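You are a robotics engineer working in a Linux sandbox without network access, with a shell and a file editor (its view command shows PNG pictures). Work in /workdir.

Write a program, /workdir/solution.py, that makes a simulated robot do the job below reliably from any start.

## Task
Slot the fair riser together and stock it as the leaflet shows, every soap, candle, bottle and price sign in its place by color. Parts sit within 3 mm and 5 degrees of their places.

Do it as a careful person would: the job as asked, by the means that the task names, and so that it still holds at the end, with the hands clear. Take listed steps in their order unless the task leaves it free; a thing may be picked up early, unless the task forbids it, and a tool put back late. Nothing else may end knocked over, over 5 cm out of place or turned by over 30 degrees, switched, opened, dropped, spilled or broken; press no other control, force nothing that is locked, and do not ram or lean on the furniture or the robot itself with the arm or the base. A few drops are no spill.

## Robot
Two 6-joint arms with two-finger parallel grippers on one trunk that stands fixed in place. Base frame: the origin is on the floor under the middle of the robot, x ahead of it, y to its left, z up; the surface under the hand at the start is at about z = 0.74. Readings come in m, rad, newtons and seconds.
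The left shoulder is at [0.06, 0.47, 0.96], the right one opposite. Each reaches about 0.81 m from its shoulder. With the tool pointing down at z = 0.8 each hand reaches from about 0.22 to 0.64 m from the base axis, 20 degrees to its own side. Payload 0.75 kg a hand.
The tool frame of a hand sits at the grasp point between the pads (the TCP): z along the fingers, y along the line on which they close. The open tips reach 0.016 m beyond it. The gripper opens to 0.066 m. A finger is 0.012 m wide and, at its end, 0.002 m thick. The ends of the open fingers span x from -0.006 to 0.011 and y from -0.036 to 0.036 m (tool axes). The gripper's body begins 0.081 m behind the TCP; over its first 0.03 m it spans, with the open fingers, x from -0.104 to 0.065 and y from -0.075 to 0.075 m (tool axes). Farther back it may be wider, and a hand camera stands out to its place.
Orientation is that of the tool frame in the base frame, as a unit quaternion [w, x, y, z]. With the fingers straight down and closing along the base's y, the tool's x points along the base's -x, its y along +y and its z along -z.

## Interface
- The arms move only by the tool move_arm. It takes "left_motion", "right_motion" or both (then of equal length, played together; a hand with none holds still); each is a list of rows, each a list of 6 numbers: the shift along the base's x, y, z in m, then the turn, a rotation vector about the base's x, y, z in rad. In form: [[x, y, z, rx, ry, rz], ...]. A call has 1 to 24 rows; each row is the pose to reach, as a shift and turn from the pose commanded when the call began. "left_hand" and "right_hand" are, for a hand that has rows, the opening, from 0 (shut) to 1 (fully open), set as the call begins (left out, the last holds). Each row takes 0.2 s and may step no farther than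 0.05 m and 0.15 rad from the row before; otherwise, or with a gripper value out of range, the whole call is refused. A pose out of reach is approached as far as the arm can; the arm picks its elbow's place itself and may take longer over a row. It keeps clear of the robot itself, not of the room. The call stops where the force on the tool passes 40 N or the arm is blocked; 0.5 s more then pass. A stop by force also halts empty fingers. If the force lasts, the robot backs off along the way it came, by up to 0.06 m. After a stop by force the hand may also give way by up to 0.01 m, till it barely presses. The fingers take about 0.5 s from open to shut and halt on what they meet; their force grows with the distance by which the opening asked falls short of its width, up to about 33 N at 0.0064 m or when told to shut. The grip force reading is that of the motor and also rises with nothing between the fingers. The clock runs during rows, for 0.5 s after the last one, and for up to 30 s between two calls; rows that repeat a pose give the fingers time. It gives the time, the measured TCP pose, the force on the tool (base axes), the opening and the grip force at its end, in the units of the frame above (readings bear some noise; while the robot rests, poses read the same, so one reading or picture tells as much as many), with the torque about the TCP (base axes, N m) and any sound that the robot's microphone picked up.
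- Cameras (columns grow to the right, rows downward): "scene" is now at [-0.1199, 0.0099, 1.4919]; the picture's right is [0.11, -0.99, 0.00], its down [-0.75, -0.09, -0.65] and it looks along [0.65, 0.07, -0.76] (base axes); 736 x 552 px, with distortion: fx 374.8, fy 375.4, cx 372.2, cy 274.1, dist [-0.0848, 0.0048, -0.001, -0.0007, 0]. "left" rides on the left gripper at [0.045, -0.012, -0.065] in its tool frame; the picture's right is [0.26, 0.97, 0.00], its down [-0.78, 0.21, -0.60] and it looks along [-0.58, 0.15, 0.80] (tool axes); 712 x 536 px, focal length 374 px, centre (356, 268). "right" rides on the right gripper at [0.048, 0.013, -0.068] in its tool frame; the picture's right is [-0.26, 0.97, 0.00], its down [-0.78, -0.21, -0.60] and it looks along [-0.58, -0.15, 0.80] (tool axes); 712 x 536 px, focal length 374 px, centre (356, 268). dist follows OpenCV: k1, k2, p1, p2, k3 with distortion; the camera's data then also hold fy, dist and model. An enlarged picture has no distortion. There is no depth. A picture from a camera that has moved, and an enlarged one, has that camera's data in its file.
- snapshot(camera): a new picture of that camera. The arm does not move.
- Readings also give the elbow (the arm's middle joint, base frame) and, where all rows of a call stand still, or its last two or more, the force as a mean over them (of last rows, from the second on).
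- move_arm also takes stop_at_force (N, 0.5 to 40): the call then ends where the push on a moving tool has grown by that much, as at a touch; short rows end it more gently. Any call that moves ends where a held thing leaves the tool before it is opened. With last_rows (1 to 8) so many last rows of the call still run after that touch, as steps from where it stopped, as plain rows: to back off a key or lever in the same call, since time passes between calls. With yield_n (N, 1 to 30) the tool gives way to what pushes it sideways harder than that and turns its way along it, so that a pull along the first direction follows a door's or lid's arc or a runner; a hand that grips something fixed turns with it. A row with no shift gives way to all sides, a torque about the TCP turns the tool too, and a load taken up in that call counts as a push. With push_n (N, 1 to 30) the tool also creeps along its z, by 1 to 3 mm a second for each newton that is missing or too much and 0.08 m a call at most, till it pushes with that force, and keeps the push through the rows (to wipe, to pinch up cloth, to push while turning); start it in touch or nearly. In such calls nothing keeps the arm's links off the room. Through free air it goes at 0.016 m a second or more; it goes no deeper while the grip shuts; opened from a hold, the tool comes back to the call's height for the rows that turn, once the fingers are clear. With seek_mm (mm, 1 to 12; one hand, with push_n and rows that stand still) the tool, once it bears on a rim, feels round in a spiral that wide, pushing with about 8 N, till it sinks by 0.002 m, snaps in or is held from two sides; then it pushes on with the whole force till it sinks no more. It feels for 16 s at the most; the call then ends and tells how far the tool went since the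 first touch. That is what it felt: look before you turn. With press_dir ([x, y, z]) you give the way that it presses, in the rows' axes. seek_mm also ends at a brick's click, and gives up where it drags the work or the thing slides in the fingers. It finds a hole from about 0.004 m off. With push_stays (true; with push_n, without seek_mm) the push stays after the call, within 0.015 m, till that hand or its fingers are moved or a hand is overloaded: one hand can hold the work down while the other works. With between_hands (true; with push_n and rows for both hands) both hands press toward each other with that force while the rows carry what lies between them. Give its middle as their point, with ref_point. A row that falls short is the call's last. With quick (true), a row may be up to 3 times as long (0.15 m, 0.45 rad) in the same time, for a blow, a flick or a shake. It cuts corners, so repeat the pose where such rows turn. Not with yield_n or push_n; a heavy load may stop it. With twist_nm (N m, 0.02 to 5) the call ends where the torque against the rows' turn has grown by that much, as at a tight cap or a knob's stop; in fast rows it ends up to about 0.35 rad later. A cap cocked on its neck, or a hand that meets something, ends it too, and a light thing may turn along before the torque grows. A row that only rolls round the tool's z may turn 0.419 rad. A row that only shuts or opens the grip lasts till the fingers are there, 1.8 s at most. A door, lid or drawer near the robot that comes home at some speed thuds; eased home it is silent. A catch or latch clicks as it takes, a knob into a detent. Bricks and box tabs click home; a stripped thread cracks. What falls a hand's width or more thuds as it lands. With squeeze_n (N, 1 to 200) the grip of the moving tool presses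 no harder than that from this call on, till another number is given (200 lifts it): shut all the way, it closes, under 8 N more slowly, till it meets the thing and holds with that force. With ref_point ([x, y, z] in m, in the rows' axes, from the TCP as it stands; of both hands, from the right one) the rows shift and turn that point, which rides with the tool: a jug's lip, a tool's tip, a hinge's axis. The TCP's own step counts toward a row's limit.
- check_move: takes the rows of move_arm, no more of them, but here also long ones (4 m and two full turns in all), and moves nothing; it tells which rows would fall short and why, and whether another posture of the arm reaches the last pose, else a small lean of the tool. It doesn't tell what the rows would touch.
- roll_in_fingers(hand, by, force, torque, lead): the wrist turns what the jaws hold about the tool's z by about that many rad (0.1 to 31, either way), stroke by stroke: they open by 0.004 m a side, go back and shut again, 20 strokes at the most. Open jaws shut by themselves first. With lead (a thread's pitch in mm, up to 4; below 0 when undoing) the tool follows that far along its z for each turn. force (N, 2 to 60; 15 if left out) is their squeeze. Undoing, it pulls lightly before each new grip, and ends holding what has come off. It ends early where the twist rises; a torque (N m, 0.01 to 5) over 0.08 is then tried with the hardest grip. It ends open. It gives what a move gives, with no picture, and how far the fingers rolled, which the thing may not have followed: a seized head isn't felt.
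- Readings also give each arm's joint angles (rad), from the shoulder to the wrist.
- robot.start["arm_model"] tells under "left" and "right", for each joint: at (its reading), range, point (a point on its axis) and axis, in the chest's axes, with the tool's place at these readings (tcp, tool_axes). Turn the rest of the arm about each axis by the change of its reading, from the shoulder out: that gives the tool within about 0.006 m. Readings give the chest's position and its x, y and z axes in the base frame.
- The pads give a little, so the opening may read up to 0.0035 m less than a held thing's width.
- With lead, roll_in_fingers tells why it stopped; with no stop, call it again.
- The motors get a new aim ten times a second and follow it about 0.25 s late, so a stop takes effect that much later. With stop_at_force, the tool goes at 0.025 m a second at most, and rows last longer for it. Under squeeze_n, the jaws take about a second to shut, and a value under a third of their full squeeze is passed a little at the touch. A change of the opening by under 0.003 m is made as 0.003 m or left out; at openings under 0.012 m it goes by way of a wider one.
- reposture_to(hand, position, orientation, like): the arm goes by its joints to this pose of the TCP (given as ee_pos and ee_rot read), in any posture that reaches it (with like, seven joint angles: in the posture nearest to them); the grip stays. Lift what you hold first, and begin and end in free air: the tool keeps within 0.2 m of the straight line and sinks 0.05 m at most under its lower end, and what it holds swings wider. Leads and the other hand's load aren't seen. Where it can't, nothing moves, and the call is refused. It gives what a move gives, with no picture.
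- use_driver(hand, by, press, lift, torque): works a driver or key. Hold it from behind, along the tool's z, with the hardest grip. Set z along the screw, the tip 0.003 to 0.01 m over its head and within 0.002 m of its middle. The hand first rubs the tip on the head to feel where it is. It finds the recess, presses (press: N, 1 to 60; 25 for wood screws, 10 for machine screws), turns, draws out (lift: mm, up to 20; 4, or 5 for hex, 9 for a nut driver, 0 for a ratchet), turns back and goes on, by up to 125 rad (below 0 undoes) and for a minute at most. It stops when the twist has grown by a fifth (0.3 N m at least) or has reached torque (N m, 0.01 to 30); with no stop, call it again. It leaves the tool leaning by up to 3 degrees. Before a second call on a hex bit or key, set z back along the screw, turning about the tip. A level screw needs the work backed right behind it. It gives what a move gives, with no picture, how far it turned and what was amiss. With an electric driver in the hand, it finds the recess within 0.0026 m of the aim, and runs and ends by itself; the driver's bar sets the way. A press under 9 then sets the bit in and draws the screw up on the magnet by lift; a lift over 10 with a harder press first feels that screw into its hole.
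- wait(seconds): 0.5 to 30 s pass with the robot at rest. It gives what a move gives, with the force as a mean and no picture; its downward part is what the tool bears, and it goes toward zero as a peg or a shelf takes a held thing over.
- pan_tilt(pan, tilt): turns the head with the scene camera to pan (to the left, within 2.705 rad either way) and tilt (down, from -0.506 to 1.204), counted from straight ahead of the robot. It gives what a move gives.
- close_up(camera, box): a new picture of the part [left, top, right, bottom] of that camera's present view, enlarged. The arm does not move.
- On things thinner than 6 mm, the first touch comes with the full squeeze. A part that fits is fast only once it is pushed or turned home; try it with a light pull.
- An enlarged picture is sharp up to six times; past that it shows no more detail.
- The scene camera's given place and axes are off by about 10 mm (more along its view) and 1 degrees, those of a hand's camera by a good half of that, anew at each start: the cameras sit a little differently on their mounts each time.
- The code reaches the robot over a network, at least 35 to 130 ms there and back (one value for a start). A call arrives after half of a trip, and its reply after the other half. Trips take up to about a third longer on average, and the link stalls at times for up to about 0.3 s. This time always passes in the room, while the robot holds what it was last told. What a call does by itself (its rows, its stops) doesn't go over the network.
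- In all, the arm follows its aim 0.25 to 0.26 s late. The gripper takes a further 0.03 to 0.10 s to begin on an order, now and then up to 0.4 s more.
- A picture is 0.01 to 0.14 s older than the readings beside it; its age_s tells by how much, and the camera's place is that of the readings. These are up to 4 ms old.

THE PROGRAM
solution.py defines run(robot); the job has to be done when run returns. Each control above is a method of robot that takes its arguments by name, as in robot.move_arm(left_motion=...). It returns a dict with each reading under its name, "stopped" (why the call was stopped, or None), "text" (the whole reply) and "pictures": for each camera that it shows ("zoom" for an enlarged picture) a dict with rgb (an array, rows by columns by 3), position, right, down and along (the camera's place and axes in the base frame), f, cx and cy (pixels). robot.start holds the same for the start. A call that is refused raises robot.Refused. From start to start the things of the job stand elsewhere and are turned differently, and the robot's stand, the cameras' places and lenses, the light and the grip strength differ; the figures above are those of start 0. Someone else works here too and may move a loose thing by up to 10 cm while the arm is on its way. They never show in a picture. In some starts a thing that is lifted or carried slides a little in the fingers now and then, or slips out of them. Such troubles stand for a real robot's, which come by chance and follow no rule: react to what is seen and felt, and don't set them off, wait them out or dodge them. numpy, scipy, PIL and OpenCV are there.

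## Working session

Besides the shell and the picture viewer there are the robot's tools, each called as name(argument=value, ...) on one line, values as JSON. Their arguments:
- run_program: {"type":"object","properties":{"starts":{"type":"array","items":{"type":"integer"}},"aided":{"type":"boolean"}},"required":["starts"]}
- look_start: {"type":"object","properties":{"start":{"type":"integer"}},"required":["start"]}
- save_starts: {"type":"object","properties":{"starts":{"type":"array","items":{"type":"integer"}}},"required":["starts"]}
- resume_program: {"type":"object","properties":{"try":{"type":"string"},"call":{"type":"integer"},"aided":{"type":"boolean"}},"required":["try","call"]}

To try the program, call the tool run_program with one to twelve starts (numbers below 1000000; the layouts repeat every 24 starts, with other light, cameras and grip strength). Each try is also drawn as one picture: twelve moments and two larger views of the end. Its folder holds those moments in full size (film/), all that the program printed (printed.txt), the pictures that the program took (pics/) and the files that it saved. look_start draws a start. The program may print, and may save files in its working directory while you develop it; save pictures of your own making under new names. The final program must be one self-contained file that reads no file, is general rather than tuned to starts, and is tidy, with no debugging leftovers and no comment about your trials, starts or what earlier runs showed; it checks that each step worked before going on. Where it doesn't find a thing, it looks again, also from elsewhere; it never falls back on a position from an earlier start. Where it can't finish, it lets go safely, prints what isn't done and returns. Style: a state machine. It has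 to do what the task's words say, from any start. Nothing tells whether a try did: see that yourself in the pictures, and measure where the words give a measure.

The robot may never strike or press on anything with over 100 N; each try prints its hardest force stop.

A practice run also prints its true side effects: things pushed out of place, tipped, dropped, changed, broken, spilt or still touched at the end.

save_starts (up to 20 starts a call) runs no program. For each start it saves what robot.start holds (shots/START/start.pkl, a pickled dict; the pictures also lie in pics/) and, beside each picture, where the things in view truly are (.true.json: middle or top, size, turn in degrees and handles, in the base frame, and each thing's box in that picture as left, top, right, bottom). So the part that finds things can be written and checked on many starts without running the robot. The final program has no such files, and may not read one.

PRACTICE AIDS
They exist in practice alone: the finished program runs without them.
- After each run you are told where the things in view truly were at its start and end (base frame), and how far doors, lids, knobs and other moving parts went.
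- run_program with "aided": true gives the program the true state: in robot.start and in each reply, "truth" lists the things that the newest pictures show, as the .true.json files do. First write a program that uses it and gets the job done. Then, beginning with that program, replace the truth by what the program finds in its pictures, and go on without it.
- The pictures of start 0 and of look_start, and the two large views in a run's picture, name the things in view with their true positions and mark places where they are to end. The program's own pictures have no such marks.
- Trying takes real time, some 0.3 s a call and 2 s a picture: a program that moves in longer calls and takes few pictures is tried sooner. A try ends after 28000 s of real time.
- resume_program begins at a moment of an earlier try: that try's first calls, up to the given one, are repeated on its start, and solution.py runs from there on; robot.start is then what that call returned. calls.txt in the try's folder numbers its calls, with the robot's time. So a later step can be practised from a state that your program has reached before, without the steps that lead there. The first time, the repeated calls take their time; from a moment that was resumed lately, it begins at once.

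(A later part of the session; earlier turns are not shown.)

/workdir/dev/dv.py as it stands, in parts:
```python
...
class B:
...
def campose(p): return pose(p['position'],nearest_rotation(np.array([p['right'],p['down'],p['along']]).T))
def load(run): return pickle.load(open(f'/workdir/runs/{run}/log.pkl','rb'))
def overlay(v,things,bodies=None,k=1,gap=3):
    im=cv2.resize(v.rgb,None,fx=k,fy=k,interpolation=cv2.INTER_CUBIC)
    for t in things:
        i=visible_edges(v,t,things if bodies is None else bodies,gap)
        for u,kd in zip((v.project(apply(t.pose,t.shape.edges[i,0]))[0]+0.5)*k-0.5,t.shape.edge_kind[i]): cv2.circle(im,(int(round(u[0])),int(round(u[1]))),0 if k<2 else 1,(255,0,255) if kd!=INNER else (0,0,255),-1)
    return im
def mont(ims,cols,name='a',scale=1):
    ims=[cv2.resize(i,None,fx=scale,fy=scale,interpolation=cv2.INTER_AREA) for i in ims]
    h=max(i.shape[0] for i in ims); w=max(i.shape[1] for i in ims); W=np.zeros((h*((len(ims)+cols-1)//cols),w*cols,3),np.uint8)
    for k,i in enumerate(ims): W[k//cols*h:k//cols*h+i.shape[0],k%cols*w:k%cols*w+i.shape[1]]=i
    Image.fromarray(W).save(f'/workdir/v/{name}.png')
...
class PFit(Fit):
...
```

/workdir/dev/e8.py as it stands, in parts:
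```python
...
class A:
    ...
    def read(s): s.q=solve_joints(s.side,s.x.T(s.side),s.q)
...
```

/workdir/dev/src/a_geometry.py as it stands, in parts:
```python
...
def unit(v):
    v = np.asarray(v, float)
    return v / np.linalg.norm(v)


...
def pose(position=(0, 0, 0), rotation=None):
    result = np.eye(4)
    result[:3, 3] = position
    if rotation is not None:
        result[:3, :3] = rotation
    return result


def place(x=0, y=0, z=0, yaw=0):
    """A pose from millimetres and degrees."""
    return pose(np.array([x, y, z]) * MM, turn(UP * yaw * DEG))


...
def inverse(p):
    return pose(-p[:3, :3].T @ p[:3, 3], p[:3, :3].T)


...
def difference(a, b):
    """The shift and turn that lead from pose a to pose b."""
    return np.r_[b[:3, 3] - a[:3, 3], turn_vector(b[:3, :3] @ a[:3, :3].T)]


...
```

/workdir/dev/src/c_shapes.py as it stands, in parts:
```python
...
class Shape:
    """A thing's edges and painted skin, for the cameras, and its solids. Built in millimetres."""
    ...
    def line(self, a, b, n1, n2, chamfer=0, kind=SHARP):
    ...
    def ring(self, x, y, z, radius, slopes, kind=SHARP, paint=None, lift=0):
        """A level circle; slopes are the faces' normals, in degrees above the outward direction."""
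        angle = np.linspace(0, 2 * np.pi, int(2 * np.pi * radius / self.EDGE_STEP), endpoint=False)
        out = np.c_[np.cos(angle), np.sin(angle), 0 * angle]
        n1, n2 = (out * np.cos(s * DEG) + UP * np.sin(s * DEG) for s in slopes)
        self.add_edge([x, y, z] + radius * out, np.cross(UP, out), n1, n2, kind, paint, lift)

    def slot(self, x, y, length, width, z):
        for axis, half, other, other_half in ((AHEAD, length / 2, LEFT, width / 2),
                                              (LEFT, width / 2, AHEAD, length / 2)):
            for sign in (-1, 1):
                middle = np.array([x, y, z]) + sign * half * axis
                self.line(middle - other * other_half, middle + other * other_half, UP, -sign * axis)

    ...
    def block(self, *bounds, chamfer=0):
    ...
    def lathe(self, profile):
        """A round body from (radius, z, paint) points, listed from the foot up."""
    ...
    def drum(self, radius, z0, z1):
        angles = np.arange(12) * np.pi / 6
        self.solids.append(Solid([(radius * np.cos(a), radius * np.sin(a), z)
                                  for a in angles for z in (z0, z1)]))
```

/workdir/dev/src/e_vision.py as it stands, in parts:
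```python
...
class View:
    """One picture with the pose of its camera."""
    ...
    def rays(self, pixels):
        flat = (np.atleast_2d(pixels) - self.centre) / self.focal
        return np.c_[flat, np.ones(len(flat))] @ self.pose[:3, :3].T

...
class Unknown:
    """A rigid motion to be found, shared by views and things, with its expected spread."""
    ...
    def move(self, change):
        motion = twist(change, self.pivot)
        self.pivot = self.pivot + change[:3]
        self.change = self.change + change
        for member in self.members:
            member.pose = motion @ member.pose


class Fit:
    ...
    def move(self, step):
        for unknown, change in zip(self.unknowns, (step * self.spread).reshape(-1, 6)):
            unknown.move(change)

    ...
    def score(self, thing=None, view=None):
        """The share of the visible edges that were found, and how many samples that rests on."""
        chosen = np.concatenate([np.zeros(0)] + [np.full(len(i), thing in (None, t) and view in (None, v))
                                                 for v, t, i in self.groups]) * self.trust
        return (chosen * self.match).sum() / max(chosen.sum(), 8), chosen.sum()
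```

View /workdir/v/a.png

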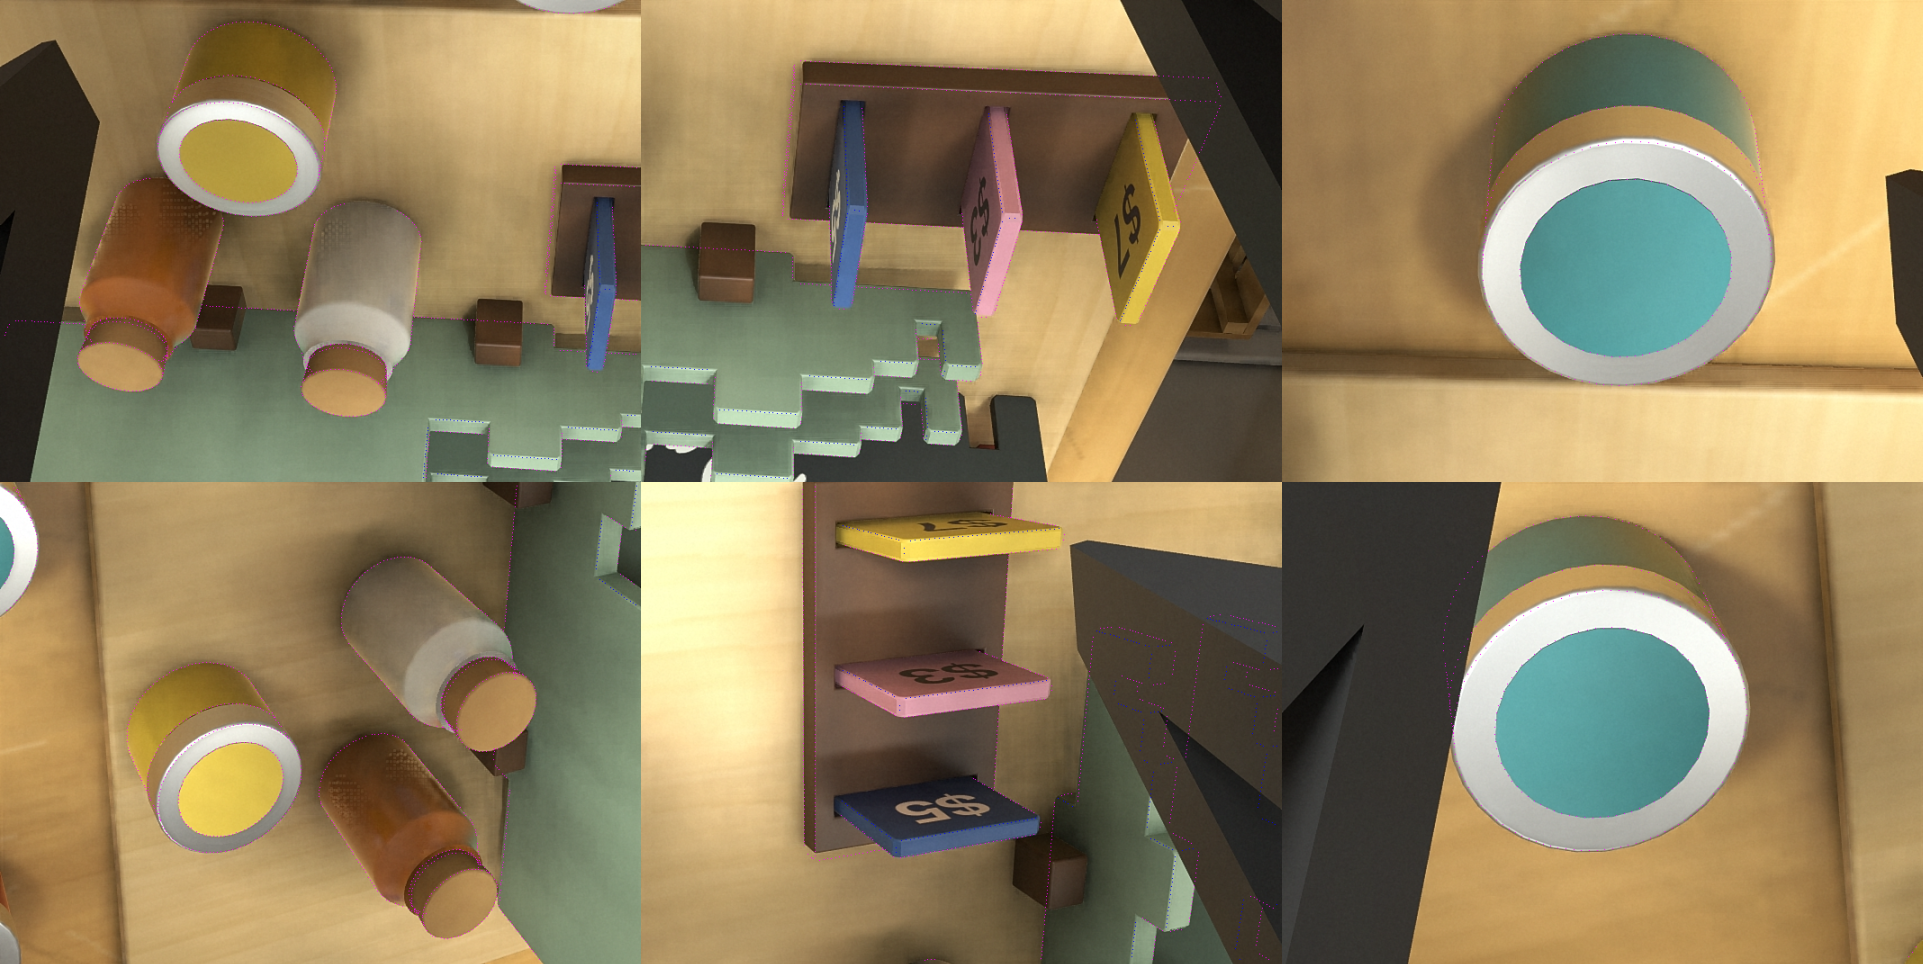

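```bash
cd /workdir/dev; cat > g9.py <<'EOF'
from dv import *
_,pics=load('013_start0')
def shelf(kind):
  def f(p):
    s=Shape(); s.block(-155,155,-29,29,0,12,chamfer=0)
    for x in(-136,136): s.slot(x,0,9.2,25.2,12)
    s.slot(p['xs'],0,p['ls'],p['ws'],12)
    for i in range(3):
        x=p['x0']+p['dx']*i
        if kind=='soap': s.slot(x,0,p['a'],p['b'],12)
        else: s.ring(x,0,12,p['r'],(90,180))
        s.ring(x,0,12-p['d'],p['rd'],(90,90),lift=6)
    return s
  return f
P=dict(xs=96,ls=44,ws=6.2,x0=-95,dx=63,a=48.2,b=22.2,r=19.3,d=5,rd=8)
Ps=dict(bottle=dict(P),soap=dict(P),candle=dict(P,r=23.35))
SH=dict(bottle=B('b',shelf('bottle')(P),place(465,306,749)),soap=B('s',shelf('soap')(P),place(465,394,749)),candle=B('c',shelf('candle')(Ps['candle']),place(431,501,749,-9)))
base=Shape(); base.block(-127.5,127.5,-155,155,0,14)
for y in(-136,136): base.slot(-2.5,y,141.2,9.2,14)
BA=B('base',base,place(500,96,749))
def locate(n,known,k=3):
    V=[View(pics[k],campose(pics[k])) for k in [n]+[n+str(i) for i in range(k)]]; P0=[v.pose.copy() for v in V]; best=None; rng=np.random.default_rng(0)
    for k in range(10):
        for v,p in zip(V,P0): v.pose=p.copy()
        u=Unknown(V,V[0].pose[:3,3],10,2.5); u.move(rng.standard_normal(6)*u.spread*.7*(k>0)); sc=Fit(V[:1],known,known,[u],(40,20,10)).score()[0]; print(round(sc,2),end=' ')
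        if best is None or sc>best[0]: best=(sc,[v.pose.copy() for v in V])
    for v,p in zip(V,best[1]): v.pose=p
    u=Unknown(V,V[0].pose[:3,3],3,.7); f=Fit(V,known,known,[u],(15,)); print(f.score()); return V,u
known=list(SH.values())+[BA]
Va,ua=locate('sa',known); Vb,ub=locate('sb',known); Z=Va+Vb
mk=lambda:[Unknown(u.members,u.pivot,2,.5) for u in (ua,ub)]+[Unknown([t],t.pose[:3,3],np.array([.5,.5,0]),np.array([0,0,.4])) for t in known]
for it in range(2):
  for k,t in SH.items():
    print(k,end=' '); f=PFit(Z,known,known,mk(),shelf(k),Ps[k],dict(xs=.5,ls=.5,ws=.3,x0=.5,dx=.3,a=.5,b=.5,r=.5,d=2,rd=1),[t]); Ps[k]=f.p
ims=[overlay(v,known,gap=4) for v in (Va[1],Va[3],Vb[2])]
def plate(h):
    def f(p):
        s=Shape(); w=p['w']; s.plate(6,[-155,h,155],[-155,0,-p['x']-w,p['d'],-p['x']+w,0,p['x']-w,p['d'],p['x']+w,0,155],0.6); return s
    return f
side=Shape(); top=[-125,36,-114.6,23,-107.4,36]
for i in range(3): z=42+36*i; x=-63+64*i; top+=[x-32,z,x-12,z+12,x+12,z]
top+=[97.3,225,107.4,202,114.6,225,125]; side.plate(8,top,[-125,11,-72.5,0,67.5,11,125],0.6)
def rack(p):
    s=Shape()
    for x in(p['x0'],p['x1']):
        s.block(x-p['w'],x+p['w'],-190+3.3,-190+p['e0'],0,p['h']); s.block(x-p['w'],x+p['w'],-297-p['e1'],-297-4.5,0,p['h'])
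    return s
PR=dict(w=4.6,x=136,d=13); PH=dict(w=4.6,x=136,d=22); PK=dict(x0=-85,x1=15,w=8,e0=17,e1=17,h=14)
RA=B('r',plate(26)(PR),place(465,-94,749)); HE=B('h',plate(56)(PH),place(465,-128,749)); D=[B('d',side,place(468,y,749)) for y in(-164,-201)]
known=[RA,HE,BA]+D
Vr,ur=locate('ra',known,2)
Vg=[View(pics[k],T) for k,T in zip(['ga','ga0','ga1','ga2','gb','gb0','gb1','gb2'],pickle.load(open('/tmp/g8.pkl','rb')))]
mk=lambda:[Unknown(ur.members,ur.pivot,2,.5)]+[Unknown([t],t.pose[:3,3],np.array([.4,.4,0]),np.array([.5,0,.3])) for t in known]
for it in range(2):
    f=PFit(Vr,known,known,mk(),plate(26),PR,dict(w=.5,x=.5,d=2),[RA]); PR=f.p
    f=PFit(Vr,known,known,mk(),plate(56),PH,dict(w=.5,x=.5,d=3),[HE]); PH=f.p
def hit(v,uv,z): d=v.rays(uv)[0]; return ((v.pose[:3,3]+d*(z-v.pose[2,3])/d[2])*1000-[500,96,749]).round(1)
for v,uvs in ((Vr[1],[(453,1437-1368),(501,1433-1368)]),(Vr[2],[(744-605,1458-1368),(800-605,1453-1368)]),(Vg[2],[(662-605,212),(712-605,212)])): print([hit(v,np.array(u)/.85,.749) for u in uvs])
for z in(.762,.765,.768): print(hit(Vr[1],np.array([459,1487-1368])/.85,z),hit(Vg[2],np.array([660-605,256])/.85,z))
ims+=[overlay(v,known,gap=4) for v in Vr]
mont(ims,3,scale=.9)
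EOF
time python g9.py
```

```text
0.67 0.67 0.67 0.67 0.67 0.67 0.67 0.67 0.67 0.67 (np.float64(0.555383711713127), np.float64(5736.0))
0.65 0.65 0.65 0.65 0.65 0.65 0.65 0.65 0.65 0.65 (np.float64(0.5687645151242972), np.float64(4691.0))
bottle score 0.66 xs=96.10(0.27) ls=43.97(0.39) ws=6.32(0.15) x0=-94.99(0.10) dx=63.13(0.05) a=48.21(0.50) b=22.21(0.50) r=19.38(0.03) d=4.72(0.08) rd=8.54(0.05)
soap score 0.67 xs=96.04(0.21) ls=44.04(0.33) ws=6.27(0.12) x0=-94.97(0.08) dx=63.10(0.04) a=48.34(0.08) b=22.34(0.06) r=19.30(0.50) d=4.68(0.08) rd=8.47(0.04)
candle score 0.69 xs=96.13(0.41) ls=44.00(0.47) ws=6.19(0.25) x0=-94.92(0.11) dx=63.19(0.05) a=48.21(0.50) b=22.21(0.50) r=23.40(0.03) d=4.86(0.13) rd=8.47(0.03)
bottle score 0.69 xs=96.17(0.26) ls=43.93(0.39) ws=6.35(0.15) x0=-94.93(0.10) dx=63.16(0.05) a=48.21(0.50) b=22.22(0.50) r=19.39(0.03) d=4.72(0.08) rd=8.55(0.05)
soap score 0.69 xs=96.10(0.21) ls=44.04(0.34) ws=6.28(0.12) x0=-94.95(0.08) dx=63.12(0.04) a=48.37(0.08) b=22.35(0.06) r=19.30(0.50) d=4.69(0.08) rd=8.47(0.04)
candle score 0.69 xs=96.25(0.41) ls=43.99(0.47) ws=6.18(0.25) x0=-94.90(0.11) dx=63.21(0.05) a=48.21(0.50) b=22.22(0.50) r=23.40(0.03) d=4.88(0.13) rd=8.47(0.03)
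0.69 0.69 0.69 0.69 0.69 0.69 0.69 0.69 0.69 0.69 (np.float64(0.5106629045330482), np.float64(2338.2))
score 0.67 w=4.65(0.16) x=135.98(0.19) d=12.49(0.30)
score 0.67 w=4.65(0.13) x=136.18(0.15) d=20.00(0.34)
score 0.67 w=4.66(0.16) x=135.97(0.19) d=12.48(0.30)
score 0.67 w=4.65(0.13) x=136.21(0.15) d=19.94(0.34)
[array([ -92.3, -175.7,    0. ]), array([ -77.1, -176.3,    0. ])]
[array([   7.1, -176.1,    0. ]), array([  24.9, -176.7,    0. ])]
[array([ -77.1, -311.8,    0. ]), array([ -92.7, -313.1,    0. ])]
[ -92.1 -184.1   13. ] [ -77.2 -306.7   13. ]
[ -92.3 -180.3   16. ] [ -77.3 -310.9   16. ]
[ -92.5 -176.6   19. ] [ -77.4 -315.2   19. ]
real	0m10.316s
user	0m18.741s
sys	0m0.403s
```

View /workdir/v/a.png

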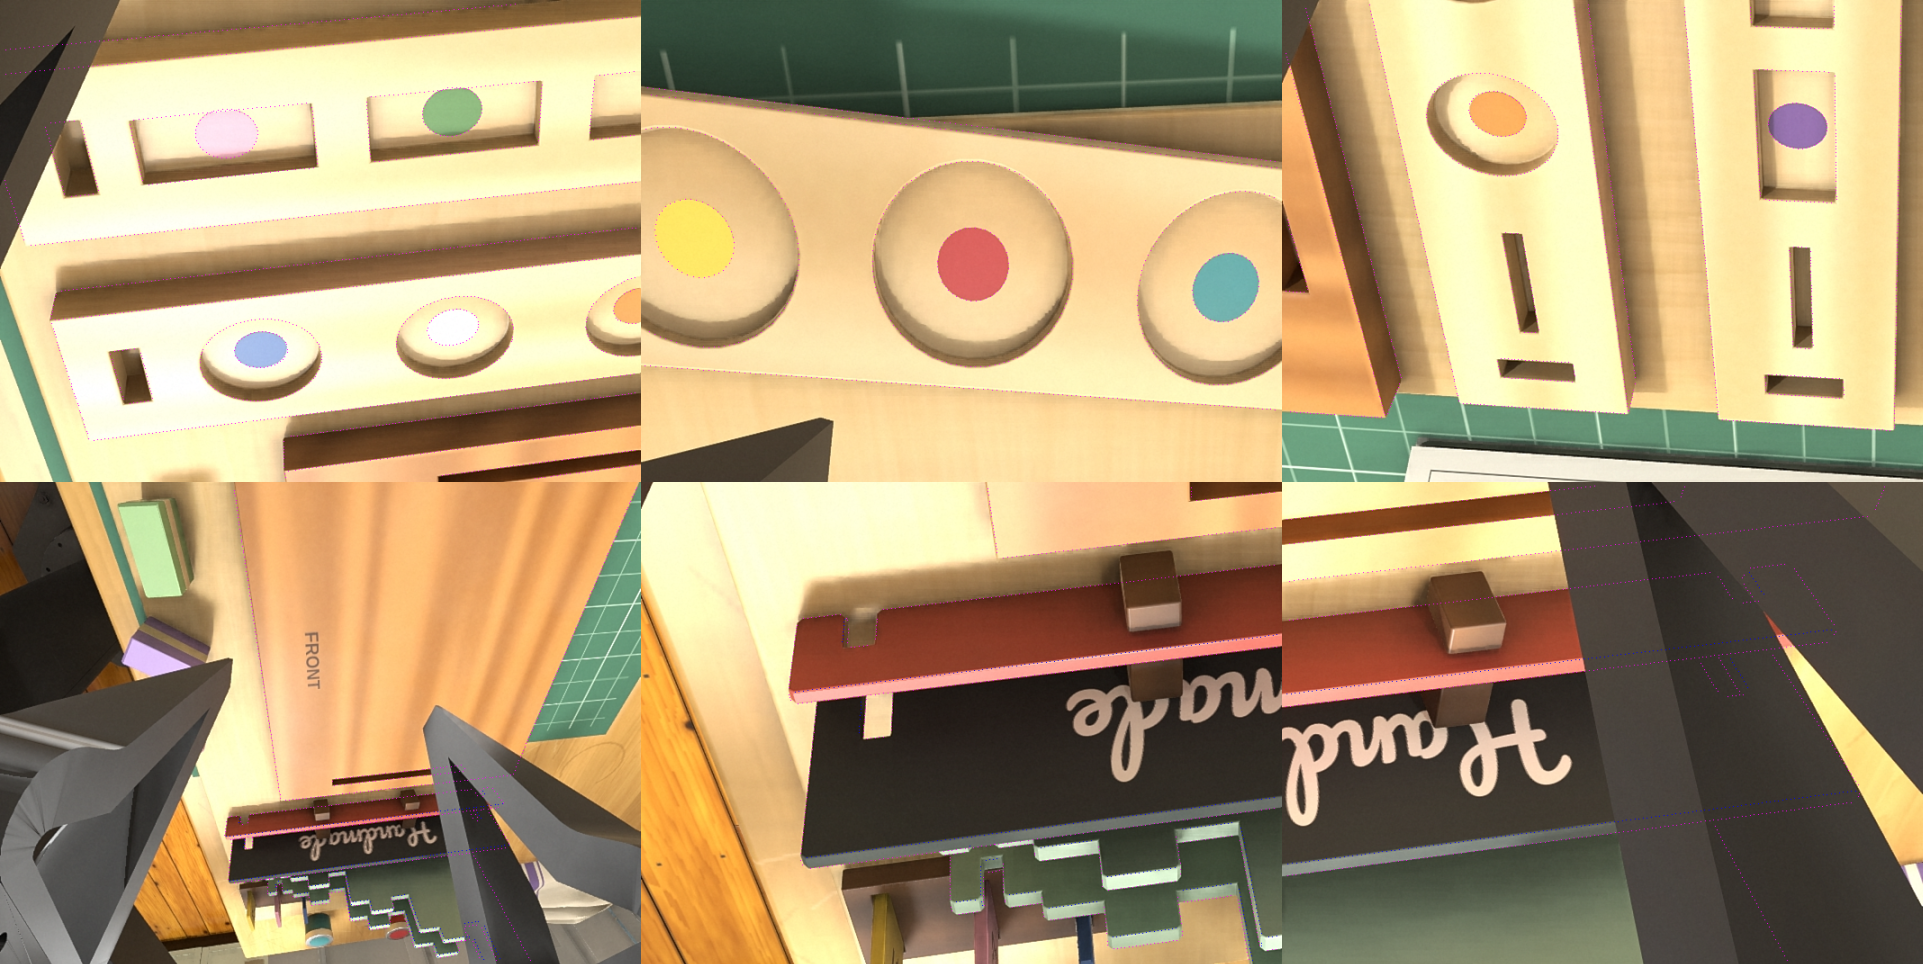

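```bash
cd /workdir; python -c "
exec(open('dev/dv.py').read())
_,p=load('013_start0')
def g(im):
    im=im.copy()
    for x in range(0,im.shape[1],50): cv2.line(im,(x,0),(x,6),(255,0,0),1); cv2.putText(im,str(x),(x,16),0,.35,(255,0,0),1)
    for y in range(0,im.shape[0],50): cv2.line(im,(0,y),(6,y),(255,0,0),1); cv2.putText(im,str(y),(8,y+4),0,.35,(255,0,0),1)
    return im
mont([g(p[k]['rgb']) for k in ['far2','door','rs1','rs2','room2','rs0']],2,'a')
"
```

```text
(no output)
```

View /workdir/v/a.png

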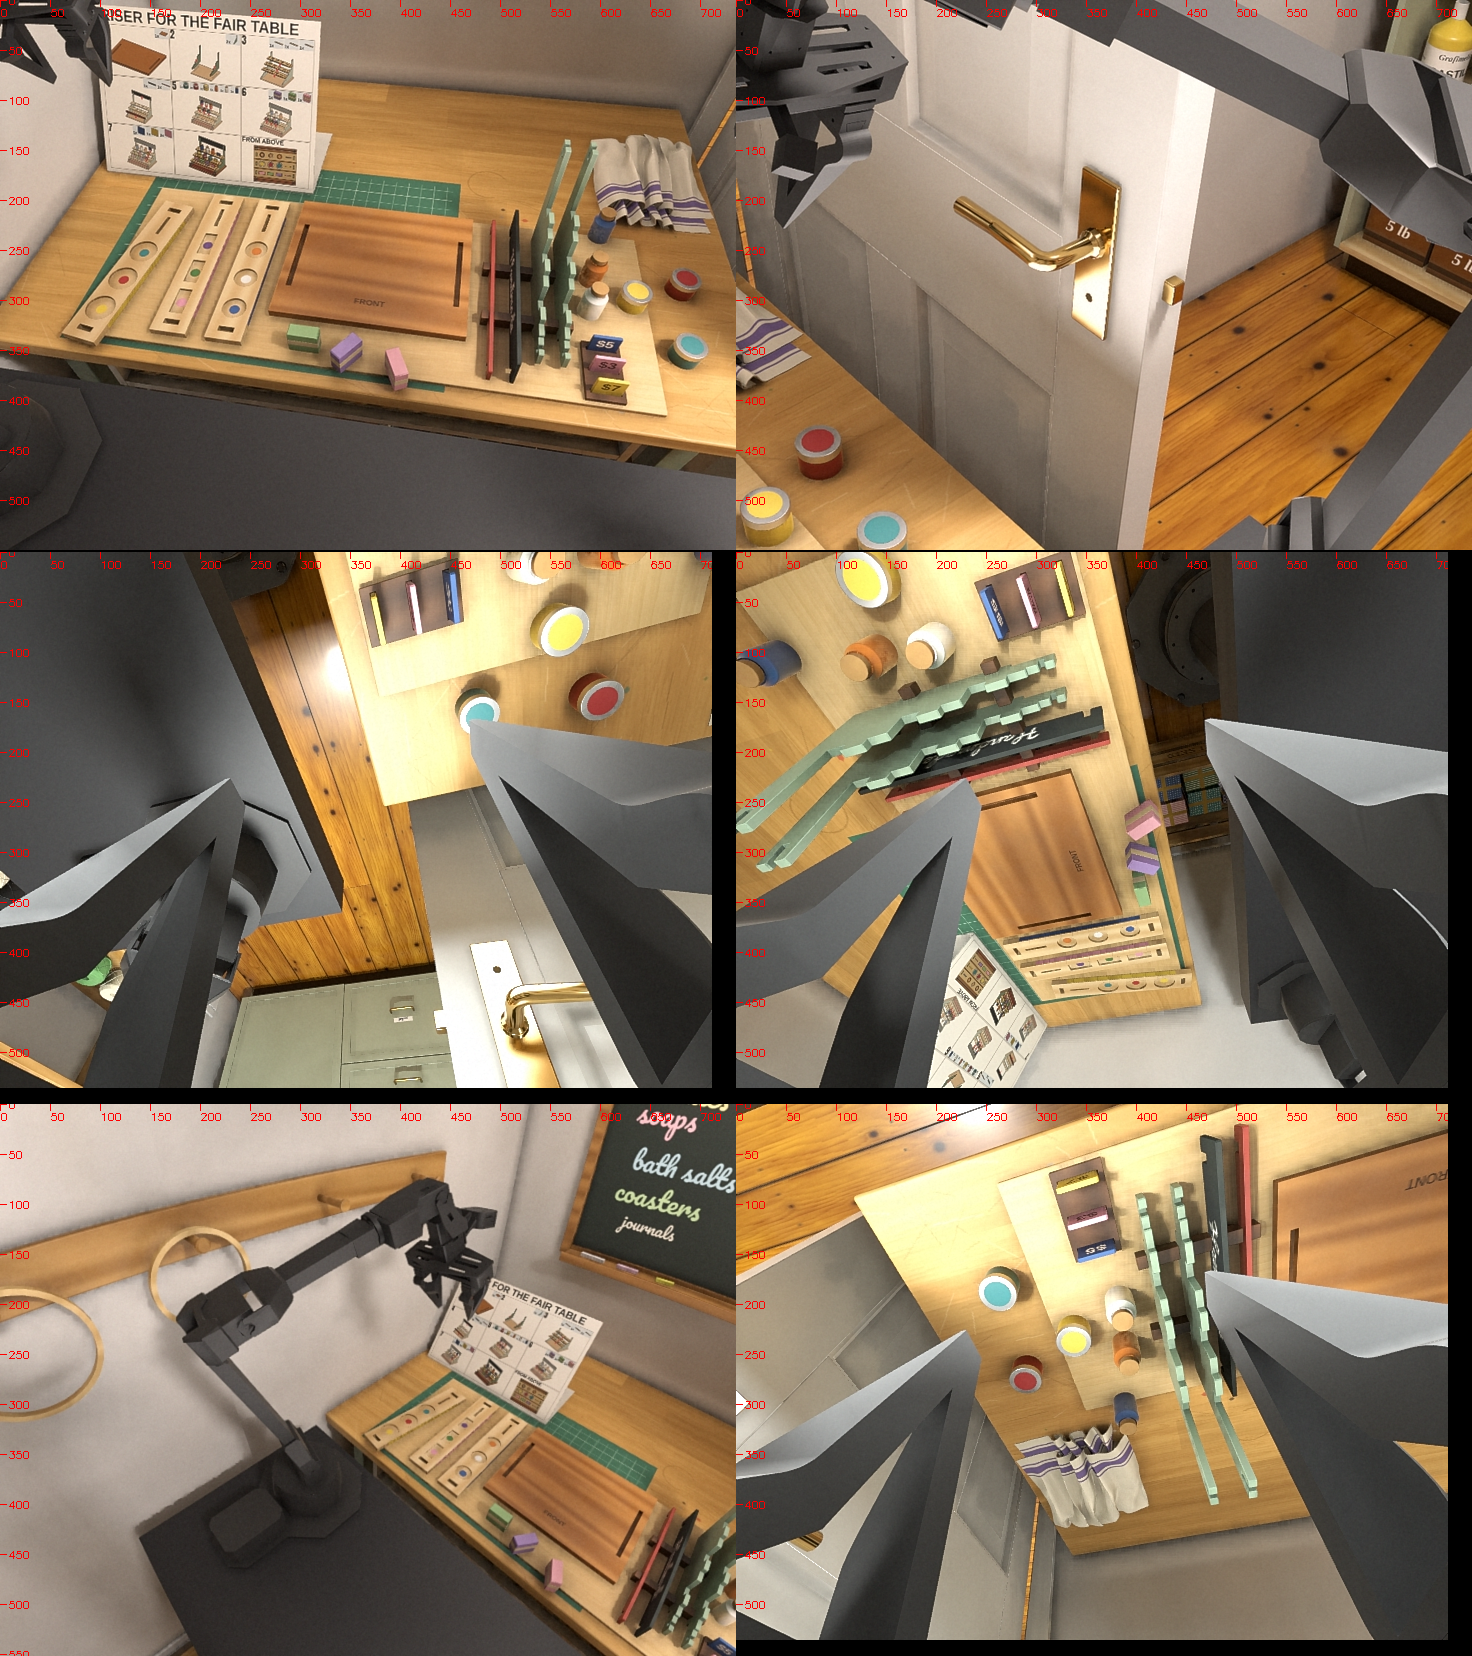

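```bash
cd /workdir/dev; cat > g10.py <<'EOF'
from dv import *
exec(open('g9.py').read().split("Va,ua=")[0].split('\n',2)[2])
_,pics=load('013_start0')
exec("side="+open('g9.py').read().split("\nside=")[1].split("def rack")[0])
def pl(h): s=Shape(); s.plate(6,[-155,h,155],[-155,0,155],0.6); return s
known=list(SH.values())+[BA,B('r',pl(26),place(465,-94,749)),B('h',pl(56),place(465,-128,749))]+[B('d',side,place(468,y,749)) for y in(-164,-201)]
c=Shape(); c.lathe([(21,0,'a'),(22,1,'a'),(22,23.5,'b'),(22,33.5,'c'),(21.5,34,'c'),(16,34.01,'d'),(0,34.01,'d')]); c.drum(22,0,34)
known+=[B('c',c,place(*p)) for p in((487,-317,749),(402,-386,740),(534,-403,740))]
sign=Shape(); sign.plate(5,[-21,40,21],[-21,0,21],0.7); known+=[B('s',sign,place(x,-259,751,-90)) for x in(313,349,385)]
def loc(n):
    v=View(pics[n],campose(pics[n])); P0=v.pose.copy(); best=None; rng=np.random.default_rng(0)
    for k in range(8):
        v.pose=P0.copy(); u=Unknown([v],v.pose[:3,3],10,2); u.move(rng.standard_normal(6)*u.spread*.7*(k>0)); sc=Fit([v],known,known,[u],(40,20,10)).score()[0]
        if best is None or sc>best[0]: best=(sc,v.pose.copy())
    v.pose=best[1]; print(n,best[0],difference(P0,v.pose)); return v
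V={n:loc(n) for n in('far2','rs0','rs1','rs2')}
d=inverse(campose(pics['far2']))@V['far2'].pose
for n in('door','far0','far1'): V[n]=View(pics[n],campose(pics[n])@d)
O=np.array([500,96,0])
def hit(n,uv,z): v=V[n]; d=v.rays(np.array(uv,float))[0]; return ((v.pose[:3,3]+d*(z-v.pose[2,3])/d[2])*1000-O).round(0)
def tri(*obs):
    A=0;b=0
    for n,uv in obs:
        v=V[n]; d=unit(v.rays(np.array(uv,float))[0]); M=np.eye(3)-np.outer(d,d); A=A+M; b=b+M@v.pose[:3,3]
    return (np.linalg.solve(A,b)*1000-O).round(0)
print('tray FR',hit('far2',(667,414),.749),hit('rs0',(262,79),.749),'BR',hit('far2',(634,240),.749),'BL',hit('far2',(160,188),.749))
print('table FR',hit('rs0',(117,91),.74),hit('rs1',(385,254),.74),'BR',hit('far2',(683,110),.74),hit('rs0',(338,451),.74),'FL',hit('rs2',(464,455),.74),hit('far2',(0,276),.74))
print('leaflet foot',hit('far2',(108,170),.74),hit('far2',(314,193),.74),'back',hit('far2',(333,133),.74))
print('leaflet top R',[hit('far2',(321,12),z) for z in(.95,1.0,1.05)])
print('towel',hit('far2',(597,200),.74),hit('far2',(710,232),.74),hit('far2',(595,140),.76))
print('keyhole',tri(('door',(352,297)),('rs1',(497,418))),'handle bend',tri(('door',(305,264)),('rs1',(517,441))),'latch',tri(('door',(437,290)),('rs1',(440,470))), 'plate corner',tri(('door',(368,339)),('rs1',(470,393))),tri(('door',(337,312)),('rs1',(507,389))))
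print('handle tip',[hit('door',(221,202),z) for z in(.98,1.0,1.02)])
print('deck FR',[hit('rs1',(341,357),z)+O for z in(.76,.8,.83,.86)])
print('deck edge scene',[hit('far2',(400,428),z)+O for z in(.76,.8,.83,.86)]); print('deck edge rs1',[hit('rs1',(200,60),z)+O for z in(.76,.8,.83,.86)],[hit('rs1',(222,60),z)+O for z in(.76,.8,.83,.86)]); print('rs2',[hit('rs2',(497,100),z)+O for z in(.76,.8,.83,.86)])
mont([overlay(V[n],known) for n in('far2','rs0','rs1','rs2')],2)
EOF
time python g10.py
```

```text
far2 0.8422914930757195 [ 0.0068  0.0059 -0.0141  0.0016  0.0126  0.0114]
rs0 0.711263298441008 [-0.0049  0.0043  0.0085  0.0315 -0.0072 -0.0111]
rs1 0.8067203352664588 [ 0.0016  0.0049  0.009   0.0222  0.0027 -0.0112]
rs2 0.7631874524922249 [-0.0047 -0.0034  0.0056  0.0444  0.001  -0.0094]
tray FR [-204. -439.  749.] [-205. -438.  749.] BR [ 133. -440.  749.] BL [131. 442. 749.]
table FR [-236. -597.  740.] [-233. -599.  740.] BR [ 570. -607.  740.] [ 570. -595.  740.] FL [-229.  610.  740.] [-115.  632.  740.]
leaflet foot [174. 573. 740.] [173. 148. 740.] back [365. 149. 740.]
leaflet top R [array([464., 183., 950.]), array([ 361.,  158., 1000.]), array([ 259.,  133., 1050.])]
towel [ 239. -389.  740.] [ 184. -582.  740.] [ 400. -394.  760.]
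keyhole [-142. -673.  968.] handle bend [-138. -622. 1022.] latch [-210. -698. 1002.] plate corner [-162. -676.  933.] [-121. -678.  935.]
handle tip [array([  28., -670.,  980.]), array([   3., -650., 1000.]), array([ -22., -630., 1020.])]
deck FR [array([ 148., -680.,  760.]), array([ 164., -636.,  800.]), array([ 175., -602.,  830.]), array([ 187., -568.,  860.])]
deck edge scene [array([211.,  22., 760.]), array([193.,  22., 800.]), array([179.,  22., 830.]), array([166.,  22., 860.])]
deck edge rs1 [array([ 140., -208.,  760.]), array([ 156., -207.,  800.]), array([ 168., -206.,  830.]), array([ 180., -205.,  860.])] [array([ 161., -213.,  760.]), array([ 176., -212.,  800.]), array([ 186., -211.,  830.]), array([ 197., -210.,  860.])]
rs2 [array([ 157., -152.,  760.]), array([ 169., -166.,  800.]), array([ 177., -176.,  830.]), array([ 186., -187.,  860.])]
real	0m7.963s
user	0m14.103s
sys	0m0.282s
```

```bash
cd /workdir/dev; cat >> g10.py <<'EOF'
print('mat',[hit('far2',u,.74) for u in((460,184),(157,178),(444,391),(72,343))])
def bench(p):
    s=Shape(); s.block(p['x0'],p['x1'],p['y0'],p['y1'],-9+p['m'],0)
    s.block(p['tx0'],570,p['ty0'],p['ty1'],-9-p['tt'],-9)
    c=[(p['mx0'],p['my0'],-9+p['m']),(p['mx1'],p['my0'],-9+p['m']),(p['mx1'],p['my1'],-9+p['m']),(p['mx0'],p['my1'],-9+p['m'])]
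    for a,b in zip(c,c[1:]+c[:1]): s.line(a,b,UP,UP)
    s.block(p['hx0'],p['hx1'],p['hy0'],p['hy1'],0,p['hh'])
    for x in(p['r0'],p['r1']): s.block(x-8,x+8,p['ry0'],p['ry1'],0,p['rh'])
    return s
P=dict(x0=-205,x1=132,y0=-440,y1=441,m=.5,tx0=-235,ty0=-600,ty1=615,tt=28,mx0=-215,mx1=235,my0=-125,my1=470,hx0=-202,hx1=-101,hy0=-383,hy1=-327,hh=9,r0=-85,r1=15,ry0=-313,ry1=-176,rh=18)
BE=B('bench',bench(P),place(500,96,749)); VV=[V[n] for n in('far2','rs0','rs1','rs2','far0','far1')]
for it in range(3):
    f=PFit(VV,known+[BE],known+[BE],[Unknown([v],v.pose[:3,3],2,.3) for v in VV],bench,P,{k:4 for k in P if k!='m'},[BE]); P=f.p
mont([overlay(v,known+[BE]) for v in VV[:4]],2)
EOF
python g10.py | tail -4
```

```text
mat [array([ 244., -129.,  740.]), array([167., 466., 740.]), array([-213., -130.,  740.]), array([-222.,  446.,  740.])]
score 0.78 x0=-204.60(0.19) x1=133.79(0.24) y0=-439.31(0.19) y1=438.82(0.37) tx0=-234.94(0.19) ty0=-598.32(0.28) ty1=608.33(0.75) tt=28.75(0.67) mx0=-214.66(0.37) mx1=244.36(0.42) my0=-129.97(0.44) my1=469.53(0.34) hx0=-200.59(0.37) hx1=-102.26(0.49) hy0=-382.83(0.31) hy1=-327.21(0.33) hh=8.78(1.19) r0=-84.82(0.57) r1=15.22(0.87) ry0=-314.02(0.68) ry1=-174.70(0.42) rh=19.72(1.03)
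score 0.79 x0=-204.60(0.19) x1=133.80(0.24) y0=-439.31(0.19) y1=438.84(0.37) tx0=-234.94(0.19) ty0=-598.35(0.28) ty1=602.76(0.46) tt=28.70(0.67) mx0=-214.61(0.37) mx1=244.45(0.42) my0=-130.07(0.45) my1=469.56(0.34) hx0=-200.66(0.37) hx1=-102.09(0.51) hy0=-382.91(0.31) hy1=-327.16(0.34) hh=8.04(1.31) r0=-84.97(0.58) r1=14.95(0.87) ry0=-314.11(0.59) ry1=-174.87(0.42) rh=20.04(1.03)
score 0.79 x0=-204.61(0.19) x1=133.79(0.24) y0=-439.31(0.19) y1=438.83(0.37) tx0=-234.95(0.19) ty0=-598.37(0.28) ty1=602.68(0.46) tt=28.69(0.67) mx0=-214.61(0.37) mx1=244.46(0.42) my0=-130.08(0.45) my1=469.55(0.34) hx0=-200.69(0.37) hx1=-102.04(0.51) hy0=-382.94(0.31) hy1=-327.17(0.33) hh=7.86(1.31) r0=-84.98(0.58) r1=14.94(0.87) ry0=-314.09(0.58) ry1=-174.86(0.42) rh=20.08(1.03)
```

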